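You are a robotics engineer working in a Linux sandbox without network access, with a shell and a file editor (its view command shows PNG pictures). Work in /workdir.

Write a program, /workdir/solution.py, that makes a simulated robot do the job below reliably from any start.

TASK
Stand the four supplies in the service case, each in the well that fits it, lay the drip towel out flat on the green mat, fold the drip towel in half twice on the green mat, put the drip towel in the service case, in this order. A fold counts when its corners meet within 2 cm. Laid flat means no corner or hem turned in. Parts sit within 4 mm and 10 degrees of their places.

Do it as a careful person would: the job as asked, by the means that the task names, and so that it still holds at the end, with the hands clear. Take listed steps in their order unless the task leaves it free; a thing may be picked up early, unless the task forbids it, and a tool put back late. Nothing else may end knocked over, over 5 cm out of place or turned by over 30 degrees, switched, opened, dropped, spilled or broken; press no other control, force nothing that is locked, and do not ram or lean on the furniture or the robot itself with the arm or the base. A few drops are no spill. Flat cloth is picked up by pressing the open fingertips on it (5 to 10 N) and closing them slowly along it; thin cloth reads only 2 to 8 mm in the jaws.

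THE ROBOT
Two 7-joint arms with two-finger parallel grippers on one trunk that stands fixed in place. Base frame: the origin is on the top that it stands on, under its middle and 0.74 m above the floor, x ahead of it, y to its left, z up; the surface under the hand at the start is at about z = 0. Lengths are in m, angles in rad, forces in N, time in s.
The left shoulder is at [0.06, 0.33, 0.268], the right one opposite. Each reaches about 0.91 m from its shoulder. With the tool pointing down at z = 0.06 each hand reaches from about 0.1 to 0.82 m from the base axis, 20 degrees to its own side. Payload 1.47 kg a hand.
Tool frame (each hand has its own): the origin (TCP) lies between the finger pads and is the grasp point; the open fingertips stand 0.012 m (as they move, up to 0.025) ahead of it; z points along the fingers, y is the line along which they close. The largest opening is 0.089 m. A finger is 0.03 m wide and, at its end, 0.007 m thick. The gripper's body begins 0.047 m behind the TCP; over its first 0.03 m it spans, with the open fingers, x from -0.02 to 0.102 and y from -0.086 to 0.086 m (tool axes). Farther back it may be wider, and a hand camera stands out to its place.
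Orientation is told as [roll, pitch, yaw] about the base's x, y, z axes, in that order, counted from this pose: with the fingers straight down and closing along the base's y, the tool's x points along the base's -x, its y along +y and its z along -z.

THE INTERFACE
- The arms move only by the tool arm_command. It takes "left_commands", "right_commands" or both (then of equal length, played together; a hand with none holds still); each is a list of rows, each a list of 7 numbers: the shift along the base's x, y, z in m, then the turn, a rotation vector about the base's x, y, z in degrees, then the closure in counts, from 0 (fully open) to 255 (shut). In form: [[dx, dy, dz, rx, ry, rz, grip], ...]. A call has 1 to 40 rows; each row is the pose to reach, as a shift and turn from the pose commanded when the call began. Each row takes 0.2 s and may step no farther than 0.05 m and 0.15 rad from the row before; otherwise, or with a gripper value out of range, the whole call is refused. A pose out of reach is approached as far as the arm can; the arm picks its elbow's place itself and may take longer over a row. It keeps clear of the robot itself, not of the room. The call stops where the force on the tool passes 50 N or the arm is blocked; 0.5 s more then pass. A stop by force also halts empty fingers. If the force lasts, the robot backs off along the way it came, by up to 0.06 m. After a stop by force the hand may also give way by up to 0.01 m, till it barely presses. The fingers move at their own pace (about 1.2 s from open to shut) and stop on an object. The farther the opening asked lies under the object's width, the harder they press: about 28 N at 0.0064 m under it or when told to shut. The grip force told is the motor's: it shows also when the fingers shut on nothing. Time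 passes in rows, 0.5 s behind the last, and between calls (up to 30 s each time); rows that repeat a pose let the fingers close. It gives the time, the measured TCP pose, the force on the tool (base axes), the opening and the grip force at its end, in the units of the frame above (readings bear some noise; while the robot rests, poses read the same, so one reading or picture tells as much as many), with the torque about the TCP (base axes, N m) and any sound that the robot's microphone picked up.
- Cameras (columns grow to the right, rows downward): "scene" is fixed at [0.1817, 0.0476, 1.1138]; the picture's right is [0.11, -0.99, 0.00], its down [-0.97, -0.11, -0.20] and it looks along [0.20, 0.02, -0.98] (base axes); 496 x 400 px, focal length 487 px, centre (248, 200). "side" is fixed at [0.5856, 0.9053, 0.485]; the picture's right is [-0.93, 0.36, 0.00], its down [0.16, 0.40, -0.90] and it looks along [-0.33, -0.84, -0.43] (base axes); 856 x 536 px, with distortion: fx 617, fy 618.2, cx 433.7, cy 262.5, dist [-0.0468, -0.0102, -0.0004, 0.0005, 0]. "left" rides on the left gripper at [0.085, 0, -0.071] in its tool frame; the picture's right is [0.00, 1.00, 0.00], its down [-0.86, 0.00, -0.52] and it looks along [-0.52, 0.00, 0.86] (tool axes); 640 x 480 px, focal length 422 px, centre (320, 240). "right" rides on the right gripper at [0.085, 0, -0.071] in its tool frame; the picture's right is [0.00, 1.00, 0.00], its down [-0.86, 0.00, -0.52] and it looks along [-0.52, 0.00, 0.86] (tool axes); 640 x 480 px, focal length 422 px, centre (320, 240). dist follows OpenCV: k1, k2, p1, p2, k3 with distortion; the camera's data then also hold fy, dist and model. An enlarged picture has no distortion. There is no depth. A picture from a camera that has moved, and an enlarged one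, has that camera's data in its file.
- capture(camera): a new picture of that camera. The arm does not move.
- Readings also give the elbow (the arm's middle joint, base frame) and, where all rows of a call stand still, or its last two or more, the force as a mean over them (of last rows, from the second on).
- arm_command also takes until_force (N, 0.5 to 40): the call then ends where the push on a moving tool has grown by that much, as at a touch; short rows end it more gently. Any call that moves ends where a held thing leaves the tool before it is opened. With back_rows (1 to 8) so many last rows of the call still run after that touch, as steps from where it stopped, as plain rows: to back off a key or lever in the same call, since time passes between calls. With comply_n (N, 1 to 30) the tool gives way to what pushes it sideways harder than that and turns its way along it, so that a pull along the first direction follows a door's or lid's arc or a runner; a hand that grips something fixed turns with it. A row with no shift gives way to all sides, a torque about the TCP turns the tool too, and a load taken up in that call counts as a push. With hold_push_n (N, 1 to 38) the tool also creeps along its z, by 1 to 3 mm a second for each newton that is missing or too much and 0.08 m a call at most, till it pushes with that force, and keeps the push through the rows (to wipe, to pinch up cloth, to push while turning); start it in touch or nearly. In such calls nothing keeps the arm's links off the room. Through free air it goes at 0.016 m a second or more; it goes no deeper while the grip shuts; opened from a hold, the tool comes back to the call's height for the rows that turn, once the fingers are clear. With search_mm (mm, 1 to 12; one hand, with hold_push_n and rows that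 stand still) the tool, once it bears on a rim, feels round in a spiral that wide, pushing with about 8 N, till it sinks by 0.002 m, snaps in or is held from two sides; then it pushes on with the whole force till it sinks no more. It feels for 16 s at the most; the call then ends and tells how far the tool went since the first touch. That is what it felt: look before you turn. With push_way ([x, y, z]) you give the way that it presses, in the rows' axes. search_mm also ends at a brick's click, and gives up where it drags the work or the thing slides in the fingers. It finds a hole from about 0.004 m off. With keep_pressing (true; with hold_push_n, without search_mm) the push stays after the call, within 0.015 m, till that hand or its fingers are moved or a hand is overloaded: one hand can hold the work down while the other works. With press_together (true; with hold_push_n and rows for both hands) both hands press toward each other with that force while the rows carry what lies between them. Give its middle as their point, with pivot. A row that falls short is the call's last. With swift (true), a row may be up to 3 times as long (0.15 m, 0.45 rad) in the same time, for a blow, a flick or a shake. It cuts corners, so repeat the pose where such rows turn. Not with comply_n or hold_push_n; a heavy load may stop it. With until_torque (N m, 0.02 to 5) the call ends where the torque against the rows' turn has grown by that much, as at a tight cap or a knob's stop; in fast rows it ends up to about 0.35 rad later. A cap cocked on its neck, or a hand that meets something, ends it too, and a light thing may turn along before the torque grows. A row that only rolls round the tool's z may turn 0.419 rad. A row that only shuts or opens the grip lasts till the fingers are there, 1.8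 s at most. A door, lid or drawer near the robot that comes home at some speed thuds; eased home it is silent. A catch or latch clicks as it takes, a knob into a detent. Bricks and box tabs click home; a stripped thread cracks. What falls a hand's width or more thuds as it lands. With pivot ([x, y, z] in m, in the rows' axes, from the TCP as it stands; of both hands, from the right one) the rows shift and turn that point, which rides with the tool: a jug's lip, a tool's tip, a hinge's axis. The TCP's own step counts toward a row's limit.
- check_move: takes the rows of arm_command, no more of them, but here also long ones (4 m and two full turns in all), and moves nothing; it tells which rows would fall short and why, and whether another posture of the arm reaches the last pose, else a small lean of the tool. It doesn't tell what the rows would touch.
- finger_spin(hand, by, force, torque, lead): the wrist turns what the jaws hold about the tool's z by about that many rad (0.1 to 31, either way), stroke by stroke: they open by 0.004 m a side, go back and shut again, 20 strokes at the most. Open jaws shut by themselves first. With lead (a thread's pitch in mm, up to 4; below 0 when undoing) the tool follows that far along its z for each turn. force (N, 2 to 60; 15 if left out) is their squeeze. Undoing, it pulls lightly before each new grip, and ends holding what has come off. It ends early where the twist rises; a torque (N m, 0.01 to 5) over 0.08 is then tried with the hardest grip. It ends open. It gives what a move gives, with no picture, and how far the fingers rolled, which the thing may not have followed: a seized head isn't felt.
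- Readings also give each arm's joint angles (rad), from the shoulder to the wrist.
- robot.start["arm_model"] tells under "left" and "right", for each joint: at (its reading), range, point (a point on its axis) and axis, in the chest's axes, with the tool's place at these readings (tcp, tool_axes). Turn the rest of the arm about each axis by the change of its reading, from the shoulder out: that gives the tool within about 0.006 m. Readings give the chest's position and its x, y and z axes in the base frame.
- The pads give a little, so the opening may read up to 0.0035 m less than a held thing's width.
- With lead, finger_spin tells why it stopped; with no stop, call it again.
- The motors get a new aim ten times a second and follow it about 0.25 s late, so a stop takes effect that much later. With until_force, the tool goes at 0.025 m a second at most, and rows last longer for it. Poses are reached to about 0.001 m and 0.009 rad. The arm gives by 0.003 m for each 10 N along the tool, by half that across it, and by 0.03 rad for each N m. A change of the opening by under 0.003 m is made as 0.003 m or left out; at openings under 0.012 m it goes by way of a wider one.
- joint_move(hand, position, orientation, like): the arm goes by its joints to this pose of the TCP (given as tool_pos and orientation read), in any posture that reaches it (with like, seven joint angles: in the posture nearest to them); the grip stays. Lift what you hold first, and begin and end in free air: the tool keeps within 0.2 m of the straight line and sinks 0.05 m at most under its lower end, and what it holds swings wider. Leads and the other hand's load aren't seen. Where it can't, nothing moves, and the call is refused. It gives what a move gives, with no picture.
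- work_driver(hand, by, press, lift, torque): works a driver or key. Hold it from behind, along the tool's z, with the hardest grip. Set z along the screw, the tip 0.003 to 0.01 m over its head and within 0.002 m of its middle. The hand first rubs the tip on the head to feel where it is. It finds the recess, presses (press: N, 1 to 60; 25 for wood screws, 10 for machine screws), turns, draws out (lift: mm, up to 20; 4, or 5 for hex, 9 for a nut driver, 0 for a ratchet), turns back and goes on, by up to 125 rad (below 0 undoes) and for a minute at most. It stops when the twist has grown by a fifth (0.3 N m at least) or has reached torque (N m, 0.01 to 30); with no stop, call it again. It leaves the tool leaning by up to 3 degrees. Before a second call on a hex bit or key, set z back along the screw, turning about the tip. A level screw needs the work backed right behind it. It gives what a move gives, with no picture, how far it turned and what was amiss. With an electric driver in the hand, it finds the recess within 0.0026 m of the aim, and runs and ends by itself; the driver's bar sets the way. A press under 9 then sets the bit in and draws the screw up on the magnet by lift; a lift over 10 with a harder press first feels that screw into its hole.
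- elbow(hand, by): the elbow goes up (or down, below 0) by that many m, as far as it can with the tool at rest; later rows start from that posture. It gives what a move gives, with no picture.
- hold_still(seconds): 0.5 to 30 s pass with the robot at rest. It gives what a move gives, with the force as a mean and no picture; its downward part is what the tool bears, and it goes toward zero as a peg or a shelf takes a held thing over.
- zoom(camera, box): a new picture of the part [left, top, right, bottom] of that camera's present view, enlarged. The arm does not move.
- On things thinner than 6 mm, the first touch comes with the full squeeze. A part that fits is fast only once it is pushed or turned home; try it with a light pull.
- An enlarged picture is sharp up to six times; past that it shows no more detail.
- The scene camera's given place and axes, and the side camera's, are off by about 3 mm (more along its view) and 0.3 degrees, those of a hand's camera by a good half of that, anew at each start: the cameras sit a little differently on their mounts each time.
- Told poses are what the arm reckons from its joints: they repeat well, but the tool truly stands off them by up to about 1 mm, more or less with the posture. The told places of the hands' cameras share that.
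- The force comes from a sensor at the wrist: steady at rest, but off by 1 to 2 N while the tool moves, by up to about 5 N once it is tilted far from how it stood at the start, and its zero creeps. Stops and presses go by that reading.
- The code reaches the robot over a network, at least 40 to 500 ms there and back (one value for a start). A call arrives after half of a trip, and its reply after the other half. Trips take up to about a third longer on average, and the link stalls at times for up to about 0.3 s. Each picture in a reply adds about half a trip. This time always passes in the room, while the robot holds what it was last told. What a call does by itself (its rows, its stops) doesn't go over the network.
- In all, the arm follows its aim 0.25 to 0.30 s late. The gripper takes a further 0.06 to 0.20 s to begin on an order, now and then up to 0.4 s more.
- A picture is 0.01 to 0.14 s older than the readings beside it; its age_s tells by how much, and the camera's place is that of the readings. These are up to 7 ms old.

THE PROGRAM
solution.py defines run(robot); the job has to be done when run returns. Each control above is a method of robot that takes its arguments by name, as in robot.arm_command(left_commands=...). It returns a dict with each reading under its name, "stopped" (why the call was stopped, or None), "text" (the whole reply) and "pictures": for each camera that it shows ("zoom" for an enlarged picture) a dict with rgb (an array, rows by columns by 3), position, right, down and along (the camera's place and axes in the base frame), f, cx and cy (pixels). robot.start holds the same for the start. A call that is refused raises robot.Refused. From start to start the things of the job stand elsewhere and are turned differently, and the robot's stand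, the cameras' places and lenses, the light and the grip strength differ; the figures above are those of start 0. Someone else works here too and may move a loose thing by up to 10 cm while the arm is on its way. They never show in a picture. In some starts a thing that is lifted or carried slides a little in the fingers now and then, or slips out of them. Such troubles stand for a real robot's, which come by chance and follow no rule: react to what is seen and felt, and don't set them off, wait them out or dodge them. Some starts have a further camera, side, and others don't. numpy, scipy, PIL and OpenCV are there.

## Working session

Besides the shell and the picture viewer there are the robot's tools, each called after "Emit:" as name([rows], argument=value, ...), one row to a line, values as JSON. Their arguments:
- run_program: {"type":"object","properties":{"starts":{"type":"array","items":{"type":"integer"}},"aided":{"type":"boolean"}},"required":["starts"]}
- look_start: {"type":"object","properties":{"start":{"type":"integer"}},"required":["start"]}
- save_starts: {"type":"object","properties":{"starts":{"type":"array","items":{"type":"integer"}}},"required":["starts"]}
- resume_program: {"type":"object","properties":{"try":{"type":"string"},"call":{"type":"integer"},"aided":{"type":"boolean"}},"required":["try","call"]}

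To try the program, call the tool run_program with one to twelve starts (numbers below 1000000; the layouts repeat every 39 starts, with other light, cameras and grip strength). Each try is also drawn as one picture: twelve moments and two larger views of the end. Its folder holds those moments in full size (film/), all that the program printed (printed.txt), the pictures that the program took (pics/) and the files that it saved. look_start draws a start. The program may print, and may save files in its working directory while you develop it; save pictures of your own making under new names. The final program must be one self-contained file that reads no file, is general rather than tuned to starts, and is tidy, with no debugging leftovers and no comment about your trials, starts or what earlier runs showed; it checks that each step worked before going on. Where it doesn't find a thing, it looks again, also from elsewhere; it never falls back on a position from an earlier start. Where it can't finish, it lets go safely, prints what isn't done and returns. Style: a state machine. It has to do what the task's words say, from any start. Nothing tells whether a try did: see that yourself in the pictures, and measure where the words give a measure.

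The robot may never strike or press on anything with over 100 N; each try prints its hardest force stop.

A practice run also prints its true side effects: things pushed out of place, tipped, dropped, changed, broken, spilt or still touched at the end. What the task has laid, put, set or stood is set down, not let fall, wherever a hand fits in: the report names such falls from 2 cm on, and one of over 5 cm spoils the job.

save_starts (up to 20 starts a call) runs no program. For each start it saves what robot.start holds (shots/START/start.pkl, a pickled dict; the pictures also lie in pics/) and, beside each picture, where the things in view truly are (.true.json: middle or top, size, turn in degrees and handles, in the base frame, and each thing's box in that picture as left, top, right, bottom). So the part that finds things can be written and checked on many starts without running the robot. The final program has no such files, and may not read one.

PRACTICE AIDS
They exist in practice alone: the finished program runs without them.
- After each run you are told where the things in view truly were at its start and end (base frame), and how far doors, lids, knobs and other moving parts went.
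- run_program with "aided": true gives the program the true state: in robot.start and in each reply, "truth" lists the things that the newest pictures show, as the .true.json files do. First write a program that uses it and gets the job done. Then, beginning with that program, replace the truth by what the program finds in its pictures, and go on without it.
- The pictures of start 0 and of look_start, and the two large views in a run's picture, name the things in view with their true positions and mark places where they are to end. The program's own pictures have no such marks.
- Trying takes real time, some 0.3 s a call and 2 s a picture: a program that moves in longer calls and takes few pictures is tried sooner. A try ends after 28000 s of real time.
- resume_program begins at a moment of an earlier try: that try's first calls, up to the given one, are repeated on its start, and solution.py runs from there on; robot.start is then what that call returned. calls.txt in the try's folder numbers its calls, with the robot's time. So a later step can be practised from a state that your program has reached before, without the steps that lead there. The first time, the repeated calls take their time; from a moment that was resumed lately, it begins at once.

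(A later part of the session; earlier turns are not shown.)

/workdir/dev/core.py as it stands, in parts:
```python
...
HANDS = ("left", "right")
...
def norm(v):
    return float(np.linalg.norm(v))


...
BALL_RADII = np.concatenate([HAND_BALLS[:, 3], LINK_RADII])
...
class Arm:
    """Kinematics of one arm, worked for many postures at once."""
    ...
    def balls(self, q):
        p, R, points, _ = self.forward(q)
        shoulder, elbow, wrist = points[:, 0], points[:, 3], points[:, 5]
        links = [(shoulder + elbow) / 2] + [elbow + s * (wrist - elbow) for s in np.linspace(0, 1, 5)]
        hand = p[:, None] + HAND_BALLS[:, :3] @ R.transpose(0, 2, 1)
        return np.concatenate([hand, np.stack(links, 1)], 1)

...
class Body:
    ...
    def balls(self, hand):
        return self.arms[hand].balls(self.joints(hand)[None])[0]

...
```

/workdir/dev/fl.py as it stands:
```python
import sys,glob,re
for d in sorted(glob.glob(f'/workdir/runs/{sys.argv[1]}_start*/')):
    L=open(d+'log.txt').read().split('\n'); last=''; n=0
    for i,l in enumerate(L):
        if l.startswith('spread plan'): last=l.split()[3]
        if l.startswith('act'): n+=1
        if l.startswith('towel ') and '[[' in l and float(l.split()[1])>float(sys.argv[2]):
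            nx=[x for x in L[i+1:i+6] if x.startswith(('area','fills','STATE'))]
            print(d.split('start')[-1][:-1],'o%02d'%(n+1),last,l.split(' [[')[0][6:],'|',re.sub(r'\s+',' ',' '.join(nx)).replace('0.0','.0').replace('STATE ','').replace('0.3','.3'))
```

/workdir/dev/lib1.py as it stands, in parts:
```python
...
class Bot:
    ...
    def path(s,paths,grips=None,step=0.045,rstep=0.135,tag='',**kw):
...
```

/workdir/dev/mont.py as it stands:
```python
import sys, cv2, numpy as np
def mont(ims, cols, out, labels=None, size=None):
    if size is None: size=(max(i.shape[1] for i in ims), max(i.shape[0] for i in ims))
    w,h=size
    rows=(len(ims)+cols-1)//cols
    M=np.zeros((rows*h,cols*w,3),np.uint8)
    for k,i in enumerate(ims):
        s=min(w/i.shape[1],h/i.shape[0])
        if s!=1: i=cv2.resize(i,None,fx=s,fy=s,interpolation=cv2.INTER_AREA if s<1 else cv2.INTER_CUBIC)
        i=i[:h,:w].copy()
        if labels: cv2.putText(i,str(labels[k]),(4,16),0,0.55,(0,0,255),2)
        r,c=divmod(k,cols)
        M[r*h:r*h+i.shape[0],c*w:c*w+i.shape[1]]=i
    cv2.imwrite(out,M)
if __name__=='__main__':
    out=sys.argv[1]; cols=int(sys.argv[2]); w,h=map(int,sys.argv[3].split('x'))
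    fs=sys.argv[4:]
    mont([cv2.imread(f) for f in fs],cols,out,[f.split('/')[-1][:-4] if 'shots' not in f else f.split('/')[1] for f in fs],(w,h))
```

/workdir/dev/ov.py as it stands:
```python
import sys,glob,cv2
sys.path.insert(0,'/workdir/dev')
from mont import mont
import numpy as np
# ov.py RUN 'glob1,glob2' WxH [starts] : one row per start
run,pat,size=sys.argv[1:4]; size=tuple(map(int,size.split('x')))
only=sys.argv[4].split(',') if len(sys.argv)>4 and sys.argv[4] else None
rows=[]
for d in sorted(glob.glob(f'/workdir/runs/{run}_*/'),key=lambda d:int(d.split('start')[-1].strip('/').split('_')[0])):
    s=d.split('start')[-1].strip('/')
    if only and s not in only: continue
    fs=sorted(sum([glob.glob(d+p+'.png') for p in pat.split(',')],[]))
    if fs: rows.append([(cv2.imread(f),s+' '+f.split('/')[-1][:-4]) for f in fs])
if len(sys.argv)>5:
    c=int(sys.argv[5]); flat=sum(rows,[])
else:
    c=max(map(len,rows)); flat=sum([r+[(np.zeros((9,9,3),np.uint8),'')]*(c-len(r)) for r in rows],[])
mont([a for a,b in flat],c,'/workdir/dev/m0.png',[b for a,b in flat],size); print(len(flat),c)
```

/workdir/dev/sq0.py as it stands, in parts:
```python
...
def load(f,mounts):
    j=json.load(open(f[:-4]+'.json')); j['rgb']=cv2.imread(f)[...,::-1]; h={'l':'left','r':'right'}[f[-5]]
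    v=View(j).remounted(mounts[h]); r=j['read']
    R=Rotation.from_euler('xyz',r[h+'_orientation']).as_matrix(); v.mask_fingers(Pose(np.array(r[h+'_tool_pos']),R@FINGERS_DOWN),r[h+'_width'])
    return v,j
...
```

```bash
cd /workdir; python3 dev/sum2.py 029 | sed -e 's/\[[^]]* 1000.0\] //g' -e 's/\[[0-9.]* \([TF][nf]\) \(-\?[0-9]*\) [0-9.]*\] spread/\1\2/g' | cut -c1-330; python3 dev/fl.py 029 0.85 | grep Tf | cut -c1-200; diff dev/src_bak_ctx9/g_towel.py src/g_towel.py | head -150
```

```text
== 0 ('596', '1370') {F2:{}} Q233 draw S160 Tn67 S150 Tf59 0.94 Tf-7 0.99 fold S7 fold2 w37 w43 b:Q27 c:Q8 Q8 stow w37 b:Q45 c:Q19 Q19
== 2 ('440', '1138') {F2:{lead:0.9,slack:0.001,rake:0.0}} Q208 draw S136 Tn75 0.69 Tf-66 0.99 fold S5 fold2 w41 w43 b:Q86 c:Q54 Q55 stow w36 b:Q47 c:Q33 Q32
== 4 ('552', '1333') {F2:{ni:0.015,fi:0.024,slack:-0.004,fo:0.044}} !STAND: stopped in row 2 (left hand): it sank a srch Q215 draw Q307 draw S131 Ff-70 0.89 Tf22 0.99 fold S6 fold2 w39 w44 b:Q29 c:Q12 Q12 stow w36 b:Q34 c:Q17 Q16
== 9 ('609', '1499') {F2:{}} !STAND: stopped in row 2 (left hand): it sank a srch Q216 draw Q312 draw !FLATTEN: stopped in row 2 (right hand): the held <the towel is not in the fingers> Q323 draw Q260 Tf-68 0.63 Tf-7 0.73 Tf91 0.87 Tf2 0.98 fold S9 fold2 w36 w44 b:Q67 c:Q13 Q14 stow w40 b:Q66 c:Q34 Q34
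== 11 ('558', '1230') {F2:{lead:0.9,slack:0.001,rake:0.0}} Q245 draw S151 Tn79 S140 Ff3 0.75 Tf-46 0.87 Tn98 0.96 Tf4 0.88 Tf0 0.73 Tf2 0.93
== 12 ('601', '1494') {F2:{ni:0.015,fi:0.024,slack:-0.004,fo:0.044}} !STAND: stopped in row 2 (left hand): it sank a srch !STAND: stopped in row 2 (left hand): it sank a srch Q238 draw Q229 draw S72 Tn74 0.91 Tf1 0.83 Tn-92 0.95 Tf1 0.97 fold S9 fold2 w48 w44 b:Q36 c:Q16 Q17 stow w36 b:Q44 c:Q29 Q30
== 17 ('699', '1659') {F2:{}} Q223 draw S143 Ff-24 S109 Tf-13 0.9 Tf10 0.91 Tf8 0.91 Tf6 0.91 Tf8 1.0 fold S11 fold2 w36 w44 b:Q25 c:Q13 Q13 stow w40 b:Q28 c:Q18 Q18
== 19 ('470', '1196') {F2:{lead:0.9,slack:0.001,rake:0.0}} Q179 draw Q272 Tf-22 0.91 Tf-9 0.97 fold S5 fold2 w48 w53 b:Q32 c:Q17 Q17 stow w113 b:Q203 c:Q195 Q200
== 24 ('481', '1124') {F2:{ni:0.015,fi:0.024,slack:-0.004,fo:0.044}} srch Q234 draw S135 Tn-75 0.94 Tf0 0.83 Tn-96 0.98 fold S4 fold2 w40 w127 b:Q85 !FOLD_AGAIN: stopped in row 13 (right hand): the for c:Q118 Q118
== 29 ('603', '1541') {F2:{}} !STAND: stopped in row 2 (left hand): it sank a srch Q221 draw S125 Tf50 S200 Tn92 0.98 Tf-1 0.9 Tf-6 0.98 Tf-12 0.98 fold S6 fold2 w40 w51 b:Q20 c:Q16 Q16 stow w109 b:Q141 c:Q118 Q118
== 31 ('691', '1813') {F2:{lead:0.9,slack:0.001,rake:0.0}} Q226 draw S149 Ff-68 S72 Tf-19 S165 draw S72 draw S65 Tf71 0.71 Tf-7 0.97 fold S3 fold2 w36 !FOLD_AGAIN: stopped in row 4 (right hand): the forc w44 b:Q77 c:Q19 Q18 stow w97 b:Q109 c:Q150 Q150
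== 35 ('626', '1679') {F2:{ni:0.015,fi:0.024,slack:-0.004,fo:0.044}} Q196 draw S148 draw S132 Ff7 S126 Ff-37 Q272 draw Q187 draw S152 Tf55 0.9 Tf-4 0.98 fold S9 fold2 w36 w51 b:Q22 c:Q13 Q14 stow w36 b:Q28 c:Q36 Q36
0 o04 Tf 0.94 top 0.019 z [8, 6, 1, 3] d [311, 310, 239, 259, 444, 330] | area 0.936 [.318 .313] off .017 FLATTEN
0 o05 Tf 0.99 top 0.015 z [1, 1, 5, 2] d [314, 310, 315, 314, 448, 438] | area 0.992 [.317 .317] off .013 fills [.004 .004] [.003 .011 .003 .007] .007897390972520707 FOLD_ONCE
11 o05 Tf 0.87 top 0.031 z [9, 13, 14, 1] d [254, 295, 265, 252, 425, 320] | area 0.869 [0.299 .318] off .010 FLATTEN
11 o07 Tf 0.88 top 0.035 z [1, 1, 35, 6] d [310, 230, 285, 250, 370, 393] | area 0.885 [0.285 .315] off -.019 FLATTEN
11 o09 Tf 0.93 top 0.022 z [1, 1, 1, 8] d [262, 245, 270, 249, 441, 263] | area 0.932 [.313 .313] off .009 FLATTEN
12 o07 Tf 0.97 top 0.017 z [11, 1, 1, 10] d [309, 312, 307, 308, 443, 430] | area 0.984 [.316 .318] off .004 fills [.003 .005] [.011 .001 .011 .004] .012154291717175664 FOLD_ONCE
17 o04 Tf 0.9 top 0.018 z [4, 7, 1, 1] d [301, 249, 309, 251, 404, 384] | area 0.892 [0.285 .319] off -.005 FLATTEN
17 o05 Tf 0.91 top 0.016 z [1, 1, 9, 3] d [313, 261, 304, 255, 411, 393] | area 0.899 [0.286 .32 ] off .003 FLATTEN
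17 o06 Tf 0.91 top 0.016 z [4, 8, 1, 1] d [308, 257, 310, 252, 405, 395] | area 0.901 [0.286 .32 ] off -.013 FLATTEN
17 o07 Tf 0.91 top 0.015 z [1, 1, 5, 3] d [315, 258, 306, 258, 410, 397] | area 0.905 [0.286 .325] off .000 FLATTEN
17 o08 Tf 1.0 top 0.013 z [7, 5, 1, 1] d [315, 313, 311, 313, 448, 437] | area 1.003 [.317 .317] off .012 fills [.004 .004] [.003 .005 .001 .01 ] .006246867160555336 FOLD_ONCE
19 o03 Tf 0.91 top 0.024 z [7, 2, 12, 2] d [231, 254, 312, 303, 434, 326] | area 0.922 [.317 .312] off .032 FLATTEN
19 o04 Tf 0.97 top 0.014 z [1, 1, 1, 3] d [309, 310, 315, 300, 438, 434] | area 0.984 [.317 .315] off .005 fills [.004 .002] [.004 .011 .01 .008] .008259431237086834 FOLD_ONCE
2 o04 Tf 0.99 top 0.015 z [8, 1, 3, 5] d [307, 311, 313, 309, 443, 433] | area 1.003 [.318 .321] off .010 fills [.005 .008] [.011 .003 .011 .004] .00932177104425641 FOLD_ONCE
29 o05 Tf 0.9 top 0.016 z [1, 1, 3, 3] d [312, 255, 307, 255, 406, 396] | area 0.903 [0.286 .322] off -.016 FLATTEN
29 o06 Tf 0.98 top 0.012 z [1, 7, 1, 1] d [252, 252, 316, 313, 446, 339] | area 0.972 [.316 .317] off -.005 fills [.003 .004] [.004 .057 .005 .005] .04018004056589433 FLATTEN
29 o07 Tf 0.98 top 0.015 z [3, 1, 8, 14] d [312, 311, 312, 312, 443, 439] | area 1.005 [.318 .322] off -.024 fills [.005 .009] [.009 .003 .003 .007] .007007243484857539 FOLD_ONCE
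31 o08 Tf 0.97 top 0.017 z [1, 15, 16, 2] d [306, 313, 306, 314, 440, 436] | area 0.978 [.314 .327] off -.008 fills [.001 .014] [.013 .001 .002 .006] .011858170116713501 FOLD_ONCE
35 o08 Tf 0.9 top 0.015 z [1, 1, 6, 6] d [314, 263, 302, 254, 413, 391] | area 0.892 [0.286 .327] off -.014 FLATTEN
35 o09 Tf 0.98 top 0.016 z [1, 5, 1, 1] d [312, 313, 310, 315, 448, 436] | area 0.995 [.318 .317] off -.005 fills [.005 .004] [.003 .006 .004 .01 ] .008266172943775713 FOLD_ONCE
4 o05 Tf 0.99 top 0.014 z [6, 1, 1, 1] d [314, 311, 315, 309, 445, 438] | area 0.993 [.318 .314] off -.026 fills [.005 .001] [.006 .008 .002 .008] .005656542263113518 FOLD_ONCE
9 o07 Tf 0.87 top 0.031 z [1, 11, 14, 31] d [313, 299, 225, 264, 400, 371] | area 0.858 [.301 .316] off .013 FLATTEN
9 o08 Tf 0.98 top 0.016 z [8, 1, 13, 13] d [310, 311, 299, 309, 436, 433] | area 0.987 [.315 .318] off .007 fills [.002 .005] [.009 .003 .013 .008] .009543326749338443 FOLD_ONCE
117c117
< TWO_LAYERS = 0.0032                # a loop of doubled cloth reads more than this in the jaws
---
> DOUBLE_LOOP = (0.0031, 0.0075)    # a loop of doubled cloth reads this in the jaws; a bunch reads more
121a122,123
> TRAIL = 0.07                      # towed cloth turns like a trailer of this length
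> OVER_WALL = 0.088                 # tool height at which towed cloth crosses the case's wall
153c155
<     gate, end = tray.centre - 0.16 * way, tray.centre + 0.06 * way
---
>     gate, end = tray.centre - 0.16 * way, tray.centre + 0.068 * way
160c162
<         height = np.interp(norm(point - end), (0, 0.04, 0.13, 0.22, 0.3), (0.04, 0.05, ST['h'], ST['h'], 0.065))
---
>         height = np.interp(norm(point - end), (0, 0.04, 0.13, 0.22, 0.3), (0.04, 0.05, OVER_WALL, OVER_WALL, 0.065))
165,169d166
< TRAIL = 0.07
< ST = dict(h=0.088, inset=0.032, gap=0.014, lean=0.0, force=7.0, steps=7)
< F2 = dict(ni=0.012, no=0.034, fi=0.028, fo=0.05, lead=0.7, slack=-0.002, rake=0.17, h=0.04, end=0.01)
< 
< 
238a236,242
>     def lane(self):
>         """How far left of the mat's middle to lay the open towel: clear of the case, and where both hands reach."""
>         half = self.mat.size[1] / 2
>         room = min(half, self.mat.local(self.body.obstacles["case"][:, :2])[:, 1].min() - 0.015)
>         spare = max(0.0, (room + half - TOWEL) / 2 - 0.02)
>         return np.clip(-self.mat.centre[1], (room - half) / 2 - spare, (room - half) / 2 + spare)
> 
309,311c313,314
<         low = {hand: body.pose(hand).at_height(0.035) for hand in HANDS}
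<         body.move({hand: [pose, pose.shifted(0.055 * back), pose.shifted(0.03 * back).at_height(HOVER)]
<                    for hand, pose in low.items()}, 0.015)
---
>         strokes = ((-0.02, LAID), (-0.025, 0.034), (0.05, 0.034), (0.03, HOVER))
>         body.move({hand: [body.pose(hand).shifted(run * back).at_height(z) for run, z in strokes] for hand in HANDS}, 0.015)
329,330c332,333
<             for slant, left in ((0.42, -0.1), (0.2, -0.04), (-0.42, 0.03), (0.2, -0.12)):
<                 stages = self.lay_stages(pinch.point, 0.35, (-0.13, left), slant, 0.75)
---
>             for slant, left in ((0.42, -0.08), (0.2, -0.02), (-0.42, 0.05), (0.2, -0.1)):
>                 stages = self.lay_stages(pinch.point, 0.35, (-0.13, self.lane() + left), slant, 0.75)
340a344
>         lane = self.lane()
345,346c349,351
<             left = -0.02 + 0.6 * (middle - shape.outline.centre) @ perp(along(self.mat.angle - hold.swing))
<             ends = [((-0.115, np.clip(left, -0.06, 0.02)), 0.0)] if hold.one_hem else [((-0.11, -0.08), 0.35), ((-0.1, -0.01), 0.0)]
---
>             aside = 0.6 * (middle - shape.outline.centre) @ perp(along(self.mat.angle - hold.swing))
>             ends = ([((-0.115, lane + np.clip(aside, -0.04, 0.04)), 0.0)] if hold.one_hem
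>                     else [((-0.11, lane - 0.06), 0.35), ((-0.1, lane + 0.01), 0.0)])
359,360c364,369
<         """Lifts the flat towel by its middle line and lays it doubled, the fold toward the robot."""
<         angle = shape.outline.box.angle
---
>         """Lifts the flat towel by its middle line and lays it doubled, the fold toward the robot.
> 
>         Far to the right it is laid nearer and a little turned, so that both hands reach it for the next fold.
>         """
>         angle, lane = shape.outline.box.angle, self.lane()
>         remote = max(0.0, -0.12 - self.mat.place(0.0, lane)[1])
362,363c371,373
<         plan, pinches = handiest(self.plan_lay(pinches, self.mat.angle - angle, TOWEL / 2, (-0.06, left), height=0.035)
<                                  for left in (-0.02, 0.01, -0.045))
---
>         plan, pinches = handiest(
>             self.plan_lay(pinches, self.mat.angle - angle, TOWEL / 2, (-0.06 - 0.35 * remote, lane + 0.13 * remote + left),
>                           -1.6 * remote, height=0.035) for left in (0.0, -0.02, 0.02))
374,379c384,392
<         near = shape.middle_pinch(perp(along(angle)), 1, F2['ni'], F2['no'])._replace(slack=F2['slack'])
<         far = shape.middle_pinch(perp(along(angle)), -1, F2['fi'], F2['fo'])._replace(slack=F2['slack'])
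<         plan, pinches = handiest(
<             self.plan_lay([near, far._replace(rake=rake)], self.mat.angle - angle + sense * np.pi / 2, TOWEL / 2,
<                           (F2['end'], left), height=F2['h'], lead=lead)
<             for lead in (F2['lead'], 0.45) for left in (0.0, 0.06, -0.06) for rake in (F2['rake'], 0.0) for sense in (1, -1))
---
>         near = shape.middle_pinch(perp(along(angle)), 1, 0.012, 0.034)._replace(slack=-0.002)
>         far = shape.middle_pinch(perp(along(angle)), -1, 0.028, 0.05)._replace(slack=-0.002, rake=0.17)
> 
>         def lays(lead):
>             for left, sense in itertools.product((0.0, 0.06, -0.06, 0.03, 0.09), (1, -1)):
>                 yield self.plan_lay([near, far], self.mat.angle - angle + sense * np.pi / 2, TOWEL / 2, (0.035, left),
>                                     height=0.04, lead=lead)
> 
>         plan, pinches = handiest((handiest(lays(lead), 5.5) for lead in (0.7, 0.5)), 10.0)
384c397
<         if body.opening(first) < TWO_LAYERS:
---
>         if not self.holds_all_layers(first):
387c400
<         for lift, opening, press in ((0.0, far.opening, {}), (0.025, 0.05, {}), (0.0, 0.044, {"hold_push_n": 4.0})):
---
>         for lift, opening, press in ((0.0, 0.05, {}), (0.025, 0.05, {}), (0.0, 0.044, {"hold_push_n": 4.0})):
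395c408
<             if body.opening(second) > TWO_LAYERS:
---
>             if self.holds_all_layers(second):
397,399c410,411
<         else:
<             raise Setback("the fingers did not catch both layers")
<         self.check_hold(HANDS)
---
>         if not all(self.holds_all_layers(hand) for hand in HANDS):
>             raise Setback("the fingers did not catch both layers cleanly")
403c415,418
<     def stow(self, shape, tray):
---
>     def holds_all_layers(self, hand):
>         return DOUBLE_LOOP[0] < self.body.opening(hand) < DOUBLE_LOOP[1]
> 
>     def stow(self, shape, tray, inset):
406c421
<         pinch = Pinch(shape.middle_pinch(perp(inward), 1, ST['inset'], 0.0).point, inward, ST['inset'] + ST['gap'])
---
>         pinch = Pinch(shape.middle_pinch(perp(inward), 1, inset, 0.0).point, inward, inset + 0.014)
410,411c425
<         body.obstacles.pop("case", None)
<         aside, tilt = at(-inward * pinch.opening / 2, 0), turn(-ST['lean'] * at(perp(inward), 0))
---
>         aside, tilt = at(-inward * pinch.opening / 2, 0), turn(-0.1 * at(perp(inward), 0))
413a428
>         walls = body.obstacles.pop("case")
414a430
>         body.obstacles["case"] = walls
420d435
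<         body.haul(plan.leg(2, 3), 0.025)
422,423c437,441
<         self.check_hold(["left"])
<         self.bring(plan)
---
>         if self.holds_all_layers("left"):
>             body.haul(plan.leg(2, 3), 0.025)
>         if not self.holds_all_layers("left"):
>             raise Setback("the fingers did not catch all layers cleanly")
>         body.haul(plan.leg(3, -2), 0.03)
429c447
<         openings = [pinch.opening] * 4 + list(np.linspace(pinch.opening, 0.014, ST['steps'])) + [0.0] * 3
---
>         openings = [pinch.opening] * 4 + list(np.linspace(pinch.opening, 0.014, 7)) + [0.0] * 3
431c449,459
<         body.command({"left": rows[:1] + rows}, [closure(opening) for opening in openings], hold_push_n=ST['force'])
---
>         body.command({"left": rows[:1] + rows}, [closure(opening) for opening in openings], hold_push_n=6.0)
> 
>     def lies_in(self, tray):
>         """Looks down on the compartment, and tells if the towel lies folded within its walls."""
>         aim = at(tray.centre, 0)
>         self.body.go_to("left", [camera_pose(aim + vec(ahead, 0, 0.42), aim, vec(x, y))
>                                  for ahead in (0.03, 0.09) for y in (-1, 1) for x in (0, -0.5, 0.5)])
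>         self.body.grip(["left"], 0)
```

```bash
cd /workdir; for s in 84551 272218 489037; do echo "=== $s layout $((s%39))"; grep -n "calib\|SUPPLIES" runs/038_start$s/log.txt | sed -n '1p;$p' | cut -c1-200; awk '/^act fold2/{f=1} f{print} /STATE INSPECT/{if(f)exit}' runs/038_start$s/log.txt | grep -v "x0\|x1" | sed -e 's/g=[0-9.]* //g' -e 's/  */ /g' | cut -c1-420 | head -24; done
```

```text
=== 84551 layout 38
31:calib [ 0.321  0.065 -0.001  0.419  0.419 -0.     0.     0.001  0.003 -0.001  0.     0.001 -0.001  0.002 -0.     0.003  0.   ] [122, 79, 71, 117, 84, 73] [ -1.1  -0.7  -0.2  -0.7   1.4   1.7   1.2 
545:SUPPLIES bridge 1.3/4/0 tub 1.2/4/0 dropper 0.5/4/0 bottle 0.7/4/0 case [0.326, 0.441] -90.0
act fold2 [[0.377, 0.035], [0.259, 0.033]]
enter 5.65 [('right', 1), ('left', 1)]
 #235 [621.7/1439] joint dq=0.07 | r [0.254 0.033 0.13 ] [ 0. 0.24 -3.13] F=[ 0.3 -0.9 -0.2] w=0.0888 q=[-0.4 1.1 1.8 2.4 -1.3 1.5 2. ] 
 #236 [624.4/1443] joint dq=0.02 | l [0.386 0.035 0.13 ] [ 0. -0.42 -3.13] F=[-0.4 -0.1 -0.3] w=0.0888 q=[ 0.8 0.3 -0.2 2. 0.3 1.3 0.5] 
 #237 [626.0/1446] arm_c4 | r [0.253 0.032 0.035] [-0. 0.25 -3.13] F=[ 0.6 -0.9 0.1] w=0.0343 q=[-0.3 1.2 1.5 2.4 -1.6 1.4 2.1] 
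 #238 [629.4/1461] arm_c6 {'hold_push_n': 7.0} | r [0.256 0.033 0.029] [-0.01 0.24 -3.13] F=[ 0.6 -0.4 7.8] w=0.0036 q=[-0.3 1.2 1.5 2.4 -1.6 1.3 2.1] 
 #239 [630.6/1471] arm_c2 | r [0.254 0.032 0.072] [ 0.01 0.24 -3.13] F=[ 0.4 -0.5 -0.1] w=0.0036 q=[-0.3 1.1 1.6 2.4 -1.5 1.4 2.1] 
pinched ['right']
 #240 [632.4/1489] arm_c1 | l [0.386 0.035 0.13 ] [-0. -0.42 -3.13] F=[-0.9 -0.3 -0.5] w=0.0502 q=[ 0.8 0.3 -0.2 2. 0.3 1.3 0.5] 
 #241 [634.1/1508] arm_c4 | l [0.385 0.035 0.037] [-0. -0.42 -3.13] F=[-0.5 -0.3 -0.5] w=0.0502 q=[ 0.8 0.4 -0.1 2. 0.4 1.1 0.4] 
ridge ['left']
 #242 [636.1/1532] arm_c1 | l [0.385 0.035 0.037] [-0. -0.42 -3.13] F=[-0.6 -0.5 -0.2] w=0.005 q=[ 0.8 0.4 -0.1 2. 0.4 1. 0.4] 
pinched ['left']
 st a 0.4 top 0.06 z [2, 2, 1, 1] d [251, 5, 255, 1, 256, 250] [[385, 164], [390, -87], [388, -92], [384, 163]]
 #244 [641.6/1585] arm_c19 | l [0.579 0.221 0.201] [ 0.6 -0.23 -1.65] F=[-0.2 -0.2 -0.8] w=0.005 q=[ 0.6 -0. -0.3 2.4 0.6 0.1 1.3] | r [0.579 0.09 0.201] [ 0.6 0.23 -1.5 ] F=[ 0.9 -1. 0.2] w=0.0036 q=[-0.3 1.2 1.6 1.8 -1.8 1.3 -0. ] STOP stopped in row 19 (right hand): the force on the tool passed its limit at 50 N (the readings are from after the stop); t ['stops so far: 1, the hardest at 50 N']
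hung [0.005, 0.0036]
 st b 0.07 top 0.202 z [52, 60, 47, 46] d [21, 3, 12, 7, 19, 14] [[581, 242], [602, 244], [600, 242], [588, 241]]
 #246 [645.5/1636] arm_c13 | l [0.348 0.221 0.041] [ 0.42 -0.24 -1.62] F=[ 0.3 -0.1 0.9] w=0.005 q=[ 0.8 -0.1 -0.4 2.8 2.6 0. -0.6] | r [0.342 0.089 0.04 ] [ 0.71 0.22 -1.49] F=[-0.2 -1.6 -2.2] w=0.0036 q=[-0.2 1.2 1.4 2.4 -2.2 1.5 0.8] ['stops so far: 1, the hardest at 50 N']
 st c 0.23 top 0.041 z [1, 6, 4, 2] d [3, 9, 4, 9, 12, 7] [[472, 251], [474, 249], [482, 245], [481, 249]]
letgo [0.005, 0.0036]
 #248 [647.7/1652] arm_c1 | l [0.348 0.222 0.04 ] [ 0.42 -0.24 -1.62] F=[-0.1 -0.1 -0.6] w=0.0297 q=[ 0.8 -0.1 -0.4 2.8 2.6 0. -0.6] | r [0.342 0.089 0.041] [ 0.71 0.22 -1.49] F=[ 0. -0.8 -0.3] w=0.0297 q=[-0.2 1.2 1.4 2.4 -2.2 1.5 0.8] ['stops so far: 1, the hardest at 50 N']
 #249 [649.5/1659] arm_c5 | l [0.333 0.23 0.13 ] [ 0.42 -0.24 -1.62] F=[-0.4 -0.3 -0.7] w=0.0297 q=[ 1.1 -0.5 -0.6 2.7 2.5 -0.4 -0.5] | r [0.319 0.081 0.13 ] [ 0.71 0.23 -1.48] F=[ 0.4 -0.9 -0.1] w=0.0297 q=[-0.3 1.2 1.7 2.5 -2. 1.6 0.7] ['stops so far: 1, the hardest at 50 N']
STATE INSPECT
=== 272218 layout 37
31:calib [ 0.369  0.015 -0.003  0.419  0.418 -0.001 -0.     0.001 -0.003  0.001  0.001 -0.001  0.001 -0.002 -0.002 -0.002  0.001] [90, 68, 61, 87, 70, 62] [ 4.1  4.2  3.3  3.6 -0.3 -0.1  0.2 -1.1 -2.8
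661:SUPPLIES bridge 0.8/4/0 tub 0.2/4/0 dropper 0.9/4/0 bottle 0.8/4/0 case [0.335, 0.317] 143.0
act fold2 [[0.308, -0.019], [0.423, -0.02]]
enter 5.49 [('left', 1), ('right', 1)]
 #336 [809.4/2036] joint dq=0.04 | l [ 0.302 -0.02 0.13 ] [0. 0.25 3.13] F=[ 0. -0.5 -0.5] w=0.0887 q=[-0.6 0.5 1.7 2.4 -1. 1. 1.7] 
 #337 [812.1/2040] joint dq=0.02 | r [ 0.432 -0.021 0.13 ] [ 0. -0.43 3.13] F=[-0.8 -0.1 1. ] w=0.0883 q=[ 0.6 0.4 -0. 1.8 0.3 1.3 0.5] 
 #338 [813.5/2042] arm_c4 | l [ 0.302 -0.018 0.035] [-0. 0.25 3.13] F=[ 0.6 -0.3 -0.3] w=0.0341 q=[-0.2 0.6 1.2 2.4 -1.2 0.8 1.9] 
 #339 [816.7/2055] arm_c6 {'hold_push_n': 7.0} | l [ 0.305 -0.02 0.029] [0. 0.26 3.13] F=[ 0.8 -0.2 9. ] w=0.0043 q=[-0.2 0.6 1.2 2.4 -1.3 0.8 2. ] 
 #340 [817.9/2064] arm_c2 | l [ 0.303 -0.017 0.071] [-0. 0.25 3.14] F=[ 0.9 -0.4 -0.7] w=0.0043 q=[-0.4 0.5 1.4 2.4 -1.1 0.8 1.8] 
pinched ['left']
 #341 [819.5/2080] arm_c1 | r [ 0.432 -0.021 0.13 ] [-0. -0.42 3.13] F=[-0.8 0. 1. ] w=0.0505 q=[ 0.6 0.4 -0. 1.8 0.3 1.3 0.5] 
 #342 [821.1/2097] arm_c4 | r [ 0.431 -0.021 0.038] [ 0. -0.43 3.13] F=[-0.5 0.1 1.2] w=0.0505 q=[ 0.6 0.6 -0. 1.8 0.3 1.1 0.4] STOP stopped in row 4 (left hand): the force on the tool passed its limit at 50 N (the readings are from after the stop); the ['stops so far: 1, the hardest at 50 N']
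ridge ['right']
 #343 [822.7/2108] arm_c1 | r [ 0.431 -0.021 0.038] [ 0. -0.43 3.13] F=[-0.8 -0.1 1.5] w=0.0047 q=[ 0.6 0.6 -0. 1.8 0.3 1.1 0.4] ['stops so far: 1, the hardest at 50 N']
pinched ['right']
 st a 0.4 top 0.059 z [9, 1, 1, 3] d [3, 253, 2, 251, 253, 251] [[444, 105], [441, 105], [431, -148], [432, -146]]
 #345 [827.3/2143] arm_c19 | l [0.627 0.078 0.201] [-0.6 0.24 1.49] F=[ 0.9 -2.4 -0.3] w=0.004 q=[-0.8 1. 1.5 2. -1.6 0.8 -0.2] | r [ 0.627 -0.05 0.202] [-0.6 -0.24 1.64] F=[-0.3 2.7 0.3] w=0.0047 q=[ 0.8 0.3 -0.3 2.1 0.2 0.2 1.9] ['stops so far: 1, the hardest at 50 N']
hung [0.004, 0.0047]
 st b 0.08 top 0.2 z [59, 45, 46, 52] d [19, 9, 22, 43, 22, 25] [[665, -80], [648, -71], [643, -78], [623, -70]]
 #347 [830.7/2181] arm_c13 | l [0.391 0.08 0.041] [-0.72 0.24 1.48] F=[ 1.6 -5.1 -0.9] w=0.004 q=[-0.9 0.9 1.4 2.8 -2.4 1. 0.7] | r [ 0.391 -0.049 0.04 ] [-0.71 -0.24 1.66] F=[-0.6 5.3 0.3] w=0.0047 q=[ 1.2 0.4 -0.1 2.8 0.6 -0.7 2. ] ['stops so far: 1, the hardest at 50 N']
 st c 0.24 top 0.039 z [14, 4, 3, 1] d [7, 6, 6, 3, 4, 9] [[532, -76], [538, -73], [535, -78], [529, -76]]
letgo [0.004, 0.0047]
 #349 [833.2/2210] arm_c1 | l [0.391 0.079 0.041] [-0.72 0.24 1.48] F=[ 0.4 -0.4 -0.5] w=0.0301 q=[-0.9 0.9 1.4 2.8 -2.3 1. 0.7] | r [ 0.391 -0.049 0.04 ] [-0.71 -0.24 1.66] F=[-0.7 0.9 0.7] w=0.0295 q=[ 1.2 0.4 -0.1 2.8 0.6 -0.7 2. ] ['stops so far: 1, the hardest at 50 N']
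 #350 [834.8/2218] arm_c5 | l [0.369 0.09 0.13 ] [-0.71 0.23 1.48] F=[ 0.6 -0.3 -0.6] w=0.0301 q=[-1.3 1. 1.9 2.9 -1.9 1. 0.5] | r [ 0.368 -0.059 0.13 ] [-0.72 -0.23 1.66] F=[-1.1 0.5 0.2] w=0.0295 q=[ 1.3 0. -0.1 2.8 1.3 -0.6 1.4] ['stops so far: 1, the hardest at 50 N']
STATE INSPECT
=== 489037 layout 16
31:calib [ 0.371 -0.085 -0.004  0.419  0.419 -0.001  0.001  0.002 -0.003 -0.001  0.004  0.001  0.003 -0.002 -0.001  0.002 -0.006] [123, 100, 73, 116, 59, 65] [  0.5  -5.5   3.6  -6.6  -2.3   1.1  -1.6
164:SUPPLIES bridge 1.4/4/0 tub 1.7/4/0 dropper 1.4/4/0 bottle 0.6/4/0 case [0.357, 0.24] 90.0
act fold2 [[0.312, -0.054], [0.431, -0.054]]
enter 7.53 [('left', 1), ('right', 1)]
 #213 [569.9/1338] joint dq=0.12 | l [ 0.307 -0.054 0.13 ] [0. 0.24 3.14] F=[0. 0.1 0.3] w=0.0889 q=[ 1.9 0. -0.8 2.4 -0.3 0.7 1.3] 
 #214 [572.5/1343] joint dq=0.04 | r [ 0.439 -0.054 0.13 ] [ 0. -0.42 -3.14] F=[-0.3 0.2 0. ] w=0.0886 q=[ 0.9 0.4 -0.4 1.8 0.4 1.4 0.3] 
 #215 [574.2/1346] arm_c4 | l [ 0.307 -0.054 0.035] [-0. 0.25 -3.14] F=[-0.1 -0.7 0.7] w=0.0339 q=[ 1.8 0.4 -0.7 2.4 0. 0.4 1.1] 
 #216 [577.9/1373] arm_c6 {'hold_push_n': 7.0} | l [ 0.31 -0.055 0.028] [ 0. 0.25 -3.14] F=[-0.1 1.3 6.9] w=0.0035 q=[ 1.8 0.4 -0.7 2.4 0. 0.3 1.1] 
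 #217 [579.1/1387] arm_c2 | l [ 0.306 -0.052 0.072] [-0.01 0.25 3.14] F=[ 0.4 -0.6 0.4] w=0.0035 q=[ 1.9 0.2 -0.8 2.4 -0.1 0.5 1.2] 
pinched ['left']
 #218 [580.7/1413] arm_c1 | r [ 0.439 -0.054 0.13 ] [ 0. -0.42 3.14] F=[-0.1 0.1 -0.1] w=0.0504 q=[ 0.9 0.4 -0.4 1.8 0.4 1.4 0.3] 
 #219 [582.4/1438] arm_c4 | r [ 0.439 -0.055 0.037] [ 0. -0.41 3.13] F=[ 0.1 -0.3 0.3] w=0.0504 q=[ 0.9 0.6 -0.4 1.9 0.4 1.2 0.3] 
ridge ['right']
 #220 [584.4/1466] arm_c1 | r [ 0.439 -0.054 0.037] [ 0. -0.41 3.14] F=[-0.1 -0.1 0.6] w=0.0038 q=[ 0.9 0.6 -0.4 1.9 0.4 1.2 0.3] 
pinched ['right']
 st a 0.42 top 0.06 z [12, 3, 1, 1] d [273, 4, 277, 1, 277, 273] [[424, -194], [432, 79], [431, 83], [423, -194]]
 #222 [588.2/1508] arm_c19 | l [0.468 0.026 0.2 ] [-0.25 0.44 2.22] F=[ 0. 0.5 -0.1] w=0.0035 q=[ 1.9 -0.2 -1.2 2.4 -0.8 0.5 0.4] | r [ 0.556 -0.073 0.202] [-0.25 -0.12 2.29] F=[ 0.1 0.4 -0.2] w=0.0038 q=[ 1. 0.2 -0.6 2. 0.4 0.8 1. ] STOP stopped in row 14 (left hand): the force on the tool passed its limit at 50 N (the readings are from after the stop); th ['stops so far: 1, the hardest at 50 N']
SETBACK the left hand did not arrive
 #223 [590.6/1535] arm_c8 | l [ 0.326 -0.065 0.06 ] [-0.25 0.44 2.22] F=[-0.1 0.3 0. ] w=0.0035 q=[ 1.9 0.3 -0.9 2.5 -0.8 0.1 1. ] | r [ 0.415 -0.165 0.059] [-0.24 -0.12 2.3 ] F=[ 0.1 0.3 -0.1] w=0.0038 q=[ 1.1 0. -0.7 2.7 0.6 0.3 0.7] ['stops so far: 1, the hardest at 50 N']
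 #224 [592.0/1550] arm_c1 | l [ 0.326 -0.065 0.06 ] [-0.25 0.44 2.22] F=[-0.1 0.1 0.3] w=0.0248 q=[ 1.9 0.3 -0.9 2.5 -0.8 0.1 1. ] ['stops so far: 1, the hardest at 50 N']
 #225 [593.9/1570] arm_c6 | l [ 0.326 -0.065 0.171] [-0.25 0.44 2.22] F=[-0.1 0. 0.4] w=0.0248 q=[ 2. -0.2 -0.9 2.4 -0.9 0.5 0.9] ['stops so far: 1, the hardest at 50 N']
 #226 [595.3/1575] arm_c1 | r [ 0.415 -0.165 0.059] [-0.25 -0.12 2.3 ] F=[0. 0.4 0.2] w=0.0248 q=[ 1.1 0. -0.7 2.7 0.6 0.3 0.7] ['stops so far: 1, the hardest at 50 N']
 #227 [597.4/1582] arm_c6 | r [ 0.415 -0.165 0.17 ] [-0.25 -0.12 2.3 ] F=[0.1 0.1 0. ] w=0.0248 q=[ 0.9 -0.4 -0.6 2.6 0. 0.7 1.2] ['stops so far: 1, the hardest at 50 N']
STATE INSPECT
```

```bash
cd /workdir; grep -h "passed its limit" runs/038_start*/calls.txt | cut -c1-600 | head; grep -l "passed its limit" runs/*/log.txt; cat > dev/gp.py <<'E'
import sys,json,glob,pickle; sys.path.insert(0,'/workdir/dev')
from core import *
def gaps(f,S):
    r=json.load(open(f))['read']; st=pickle.load(open(f'/workdir/shots/{S%39}/start.pkl','rb'))
    B={h:Arm(h,st).balls(np.array(r[h+'_joint angles'])[None])[0] for h in HANDS}
    G=np.linalg.norm(B['left'][:,None]-B['right'],axis=-1)-BALL_RADII[:,None]-BALL_RADII
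    o=np.dstack(np.unravel_index(np.argsort(G,None),G.shape))[0][:4]
    print(f.split('runs/')[1],[(int(i),int(j),round(G[i,j],3)) for i,j in o])
for S in (84551,272218,489037,123852,154567,607411,637059,731309):
    for f in sorted(glob.glob(f'/workdir/runs/038_start{S}/x*_z[abc]_*.json')): gaps(f,S)
E
python3 dev/gp.py; python3 dev/ov.py 038 'x*_z[ab]_*' 480x370 "84551,272218,489037" 3
```

```text
runs/006_start1/log.txt
runs/006_start7/log.txt
runs/009_start4/log.txt
runs/029_start24/log.txt
runs/029_start31/log.txt
runs/038_start272218/log.txt
runs/038_start489037/log.txt
runs/038_start84551/log.txt
038_start84551/x040_za_sz.json [(9, 7, np.float64(0.018)), (4, 7, np.float64(0.031)), (5, 7, np.float64(0.054)), (9, 8, np.float64(0.055))]
038_start84551/x041_zb_sz.json [(4, 7, np.float64(0.007)), (9, 7, np.float64(0.014)), (9, 8, np.float64(0.03)), (2, 7, np.float64(0.031))]
038_start84551/x042_zc_sz.json [(4, 7, np.float64(0.014)), (9, 7, np.float64(0.022)), (3, 7, np.float64(0.022)), (9, 8, np.float64(0.042))]
038_start272218/x053_za_sz.json [(7, 9, np.float64(0.02)), (7, 4, np.float64(0.031)), (7, 5, np.float64(0.055)), (8, 9, np.float64(0.056))]
038_start272218/x054_zb_sz.json [(7, 4, np.float64(0.007)), (7, 9, np.float64(0.015)), (7, 2, np.float64(0.031)), (8, 9, np.float64(0.031))]
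038_start272218/x055_zc_sz.json [(7, 4, np.float64(0.008)), (7, 9, np.float64(0.015)), (8, 9, np.float64(0.031)), (7, 3, np.float64(0.032))]
038_start489037/x037_za_sz.json [(7, 9, np.float64(0.019)), (6, 13, np.float64(0.025)), (7, 4, np.float64(0.033)), (6, 14, np.float64(0.047))]
038_start123852/x039_za_sz.json [(7, 9, np.float64(0.018)), (7, 4, np.float64(0.031)), (7, 5, np.float64(0.054)), (8, 9, np.float64(0.055))]
038_start123852/x040_zb_sz.json [(7, 4, np.float64(0.008)), (7, 9, np.float64(0.016)), (7, 3, np.float64(0.031)), (8, 9, np.float64(0.032))]
038_start123852/x041_zc_sz.json [(7, 4, np.float64(0.007)), (7, 9, np.float64(0.015)), (7, 3, np.float64(0.03)), (8, 9, np.float64(0.03))]
038_start154567/x059_za_sz.json [(7, 4, np.float64(0.033)), (7, 3, np.float64(0.044)), (7, 2, np.float64(0.045)), (7, 9, np.float64(0.048))]
038_start154567/x060_zb_sz.json [(7, 4, np.float64(0.009)), (7, 9, np.float64(0.017)), (7, 3, np.float64(0.031)), (8, 9, np.float64(0.033))]
038_start154567/x061_zc_sz.json [(7, 4, np.float64(0.009)), (7, 9, np.float64(0.017)), (7, 3, np.float64(0.029)), (8, 9, np.float64(0.032))]
038_start607411/x029_za_sz.json [(4, 7, np.float64(0.033)), (3, 7, np.float64(0.045)), (2, 7, np.float64(0.045)), (9, 7, np.float64(0.047))]
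038_start607411/x030_zb_sz.json [(4, 7, np.float64(0.009)), (9, 7, np.float64(0.016)), (2, 7, np.float64(0.032)), (9, 8, np.float64(0.032))]
038_start607411/x031_zc_sz.json [(4, 7, np.float64(0.01)), (9, 7, np.float64(0.015)), (9, 8, np.float64(0.032)), (3, 7, np.float64(0.034))]
038_start637059/x039_za_sz.json [(7, 9, np.float64(0.02)), (7, 4, np.float64(0.034)), (6, 13, np.float64(0.05)), (7, 5, np.float64(0.056))]
038_start637059/x040_zb_sz.json [(7, 4, np.float64(0.008)), (7, 9, np.float64(0.015)), (7, 2, np.float64(0.031)), (8, 9, np.float64(0.032))]
038_start637059/x041_zc_sz.json [(7, 4, np.float64(0.008)), (7, 9, np.float64(0.013)), (8, 9, np.float64(0.03)), (7, 2, np.float64(0.033))]
038_start731309/x036_za_sz.json [(13, 6, np.float64(-0.002)), (13, 15, np.float64(0.0)), (14, 15, np.float64(0.016)), (12, 6, np.float64(0.019))]
038_start731309/x037_zb_sz.json [(4, 7, np.float64(0.008)), (9, 7, np.float64(0.015)), (3, 7, np.float64(0.032)), (9, 8, np.float64(0.032))]
038_start731309/x038_zc_sz.json [(4, 7, np.float64(0.008)), (9, 7, np.float64(0.014)), (3, 7, np.float64(0.029)), (9, 8, np.float64(0.031))]
5 3
```

View /workdir/dev/m0.png

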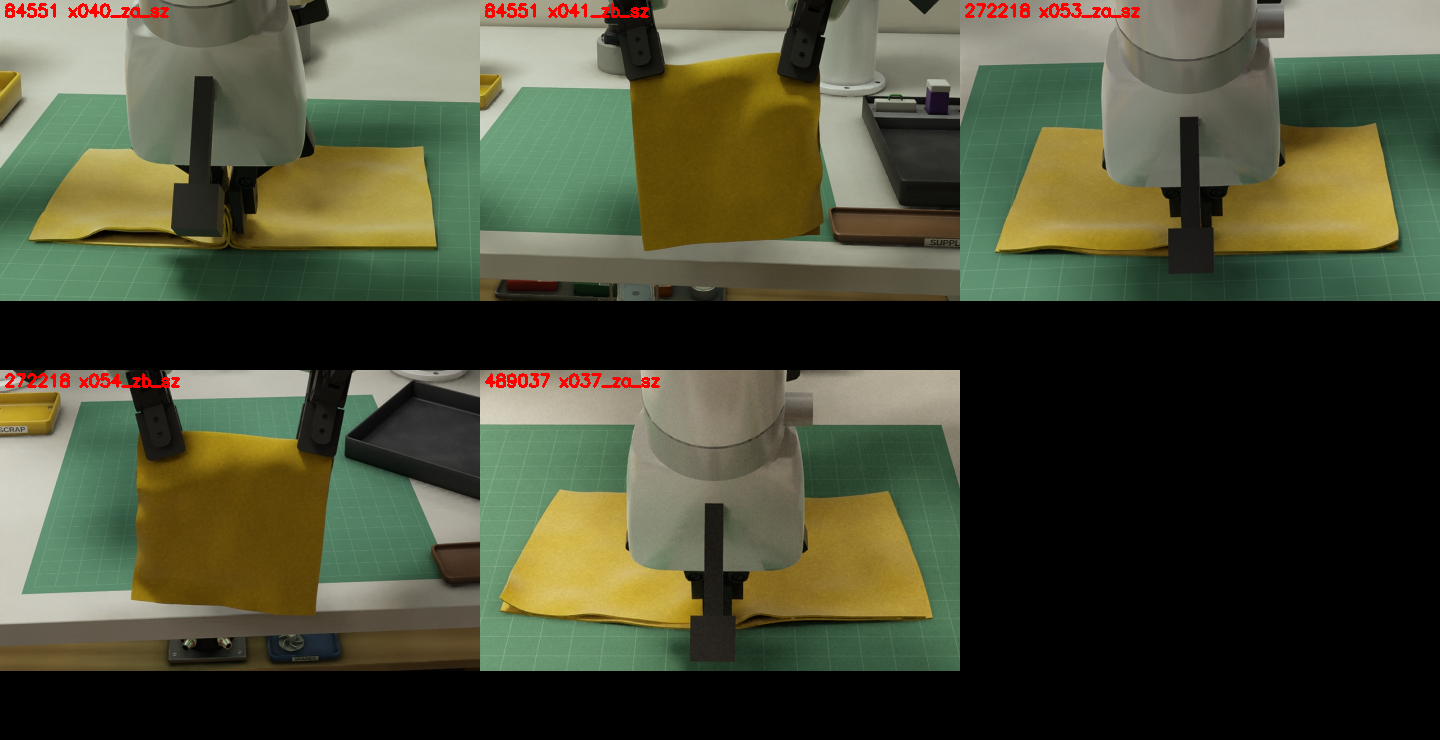

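```bash
cd /workdir; for f in runs/006_start1 runs/006_start7 runs/009_start4 runs/029_start24 runs/029_start31; do echo == $f; grep -B2 "passed its limit" $f/log.txt | sed -e 's/  */ /g' | cut -c1-520; done; ls runs/038_start272218 | grep -v "^x\|^o"; cat runs/038_start272218/printed.txt | tail -5; grep -n "^34[0-3]\|^ *34[0-3]" runs/038_start272218/calls.txt | cut -c1-500; grep "#33[89]\|#34[0-3]" runs/038_start272218/log.txt | grep -o "w=[0-9.]* g=[0-9.]*"
```

```text
== runs/006_start1
[50.2] taut (18) | l [ 0.54 0.029 0.361 -0.002 -0.004 1.817] F=[0.0, -0.3, 0.0] w=0.0 g=22.7 q=[ 0.6 0.4 -0.1 1.2 0. 1.6 -0.8] e=[0.18 0.24 0.53] | r [ 0.54 -0.458 0.36 -0.002 0. -3.147] F=[-0.1, 0.4, -0.1] w=0.0028 g=4.2 q=[ 0.2 0.1 -0.5 1.6 0. 1.5 -0.3] e=[ 0.13 -0.34 0.56]
span 0.4868
[54.2] lay (15) stopped in row 15 (left hand): the force on the tool passed its limit at 50 N (the readings are from | l [ 0.23 0.028 0.047 -0.002 -0.009 1.817] F=[-0.5, 0.7, 2.0] w=0.0 g=0.1 q=[ 0.9 -0. 0.2 2.7 0. 0.5 -0.3] e=[0.08 0.29 0.56] | r [ 0.229 -0.458 0.045 -0.009 0. -3.147] F=[0.2, 0.3, 0.4] w=0.0028 g=4.5 q=[-0.2 -0.6 -0.7 3.1 -0.6 0.6 -0.2] e=[-0.08 -0.34 0.53]
== runs/006_start7
[24.3] (22) | r [ 0.42 0.067 0.477 0.002 0.001 -0.002] F=[0.1, -0.7, -0.4] w=0.0027 g=8.0 q=[-2.1 -0.7 2.1 0.4 0.8 2.2 -2.5] e=[ 0.2 -0.17 0.48]
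[25.1] (4) | r [0.42 0.07 0.476 0.005 0.001 0. ] F=[0.2, 0.2, -0.2] w=0.0027 g=7.8 q=[-2.1 -0.7 2.1 0.4 0.8 2.2 -2.5] e=[ 0.2 -0.17 0.47]
[29.4] (17) stopped in row 13 (left hand): the force on the tool passed its limit at 63 N (the readings are from | l [ 0.464 0.059 0.335 -0.194 0.342 0.101] F=[-3.7, -3.8, -10.5] w=0.0889 g=0.1 q=[ 2.6 -1.2 -1.1 1.5 -0.8 1.9 -1.7] e=[0.32 0.42 0.39]
== runs/009_start4
 #123 [302.6/866] arm_c4 | r [ 0.27 -0.228 0.029] [ 0. 0. -2.54] F=[0.6 0.4 0.2] w=0.0439 g=0.1 q=[-2.2 0.4 2.5 3.1 -0.6 0.5 0.2] 
 #124 [305.3/877] arm_c6 {'hold_push_n': 7.0} | r [ 0.267 -0.22 0.027] [-0.01 0.01 -2.54] F=[-13.3 27.7 8.7] w=0.0185 g=26.3 q=[-2.2 0.4 2.5 3.1 -0.5 0.4 0.2] 
 #125 [306.4/881] arm_c2 | r [ 0.267 -0.219 0.028] [-0.01 0.02 -2.55] F=[1.1 2.7 0.2] w=0.0164 g=27.2 q=[-2.2 0.4 2.5 3.1 -0.5 0.4 0.2] STOP stopped in row 2 (right hand): the force on the tool passed its limit at 58 N (the readings are from after the stop); th ['stops so far: 1, the hardest at 58 N']
== runs/029_start24
 #195 x035_zb_sz
 st b 0.08 top 0.201 z [-6, 0, 56, 44] d [19, 70, 36, 68, 85, 60] [[634, 19], [623, 34], [628, 104], [657, 83]]
 #196 [466.9/1089] arm_c13 | l [0.369 0.082 0.043] [ 0.71 -0.22 -1.65] F=[ 0.2 -0.9 -0.6] w=0.0115 g=21.2 q=[-0.8 -0.7 1.9 2.6 2.8 0.2 0.2] | r [ 0.366 -0.052 0.041] [ 0.7 0.22 -1.49] F=[-1.6 1.4 -0.9] w=0.004 g=21.7 q=[-0.6 0.4 1.3 2.7 -2.2 0.7 1.1] STOP stopped in row 13 (right hand): the force on the tool passed its limit at 50 N (the readings are from after the stop); t ['stops so far: 1, the hardest at 50 N']
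== runs/029_start31
pinched ['right']
 #228 [623.5/1489] arm_c1 | l [ 0.432 -0.107 0.13 ] [-0. 0.25 -0.01] F=[ 0.6 -1.4 -0.2] w=0.05 g=0.2 q=[-0. 1.1 1.4 1.5 -0.9 1.5 -1.8] 
 #229 [625.6/1514] arm_c4 | l [ 0.431 -0.107 0.034] [ 0. 0.25 -0.01] F=[ 0.6 -1.4 0. ] w=0.05 g=0.2 q=[-0. 1.3 1.3 1.5 -1. 1.4 -1.8] STOP stopped in row 4 (right hand): the force on the tool passed its limit at 50 N (the readings are from after the stop); th ['stops so far: 1, the hardest at 50 N']
calls.txt
film
film.png
log.txt
pics
printed.txt
solution.py
Done: the supplies stand in their wells and the folded towel lies in the case.
340:340 817.9 s arm_command
341:341 819.5 s arm_command
342:342 821.1 s arm_command
343:343 822.7 s arm_command
w=0.0341 g=0.0
w=0.0043 g=20.7
w=0.0043 g=20.7
w=0.0505 g=0.1
w=0.0505 g=0.1
w=0.0047 g=20.6
```

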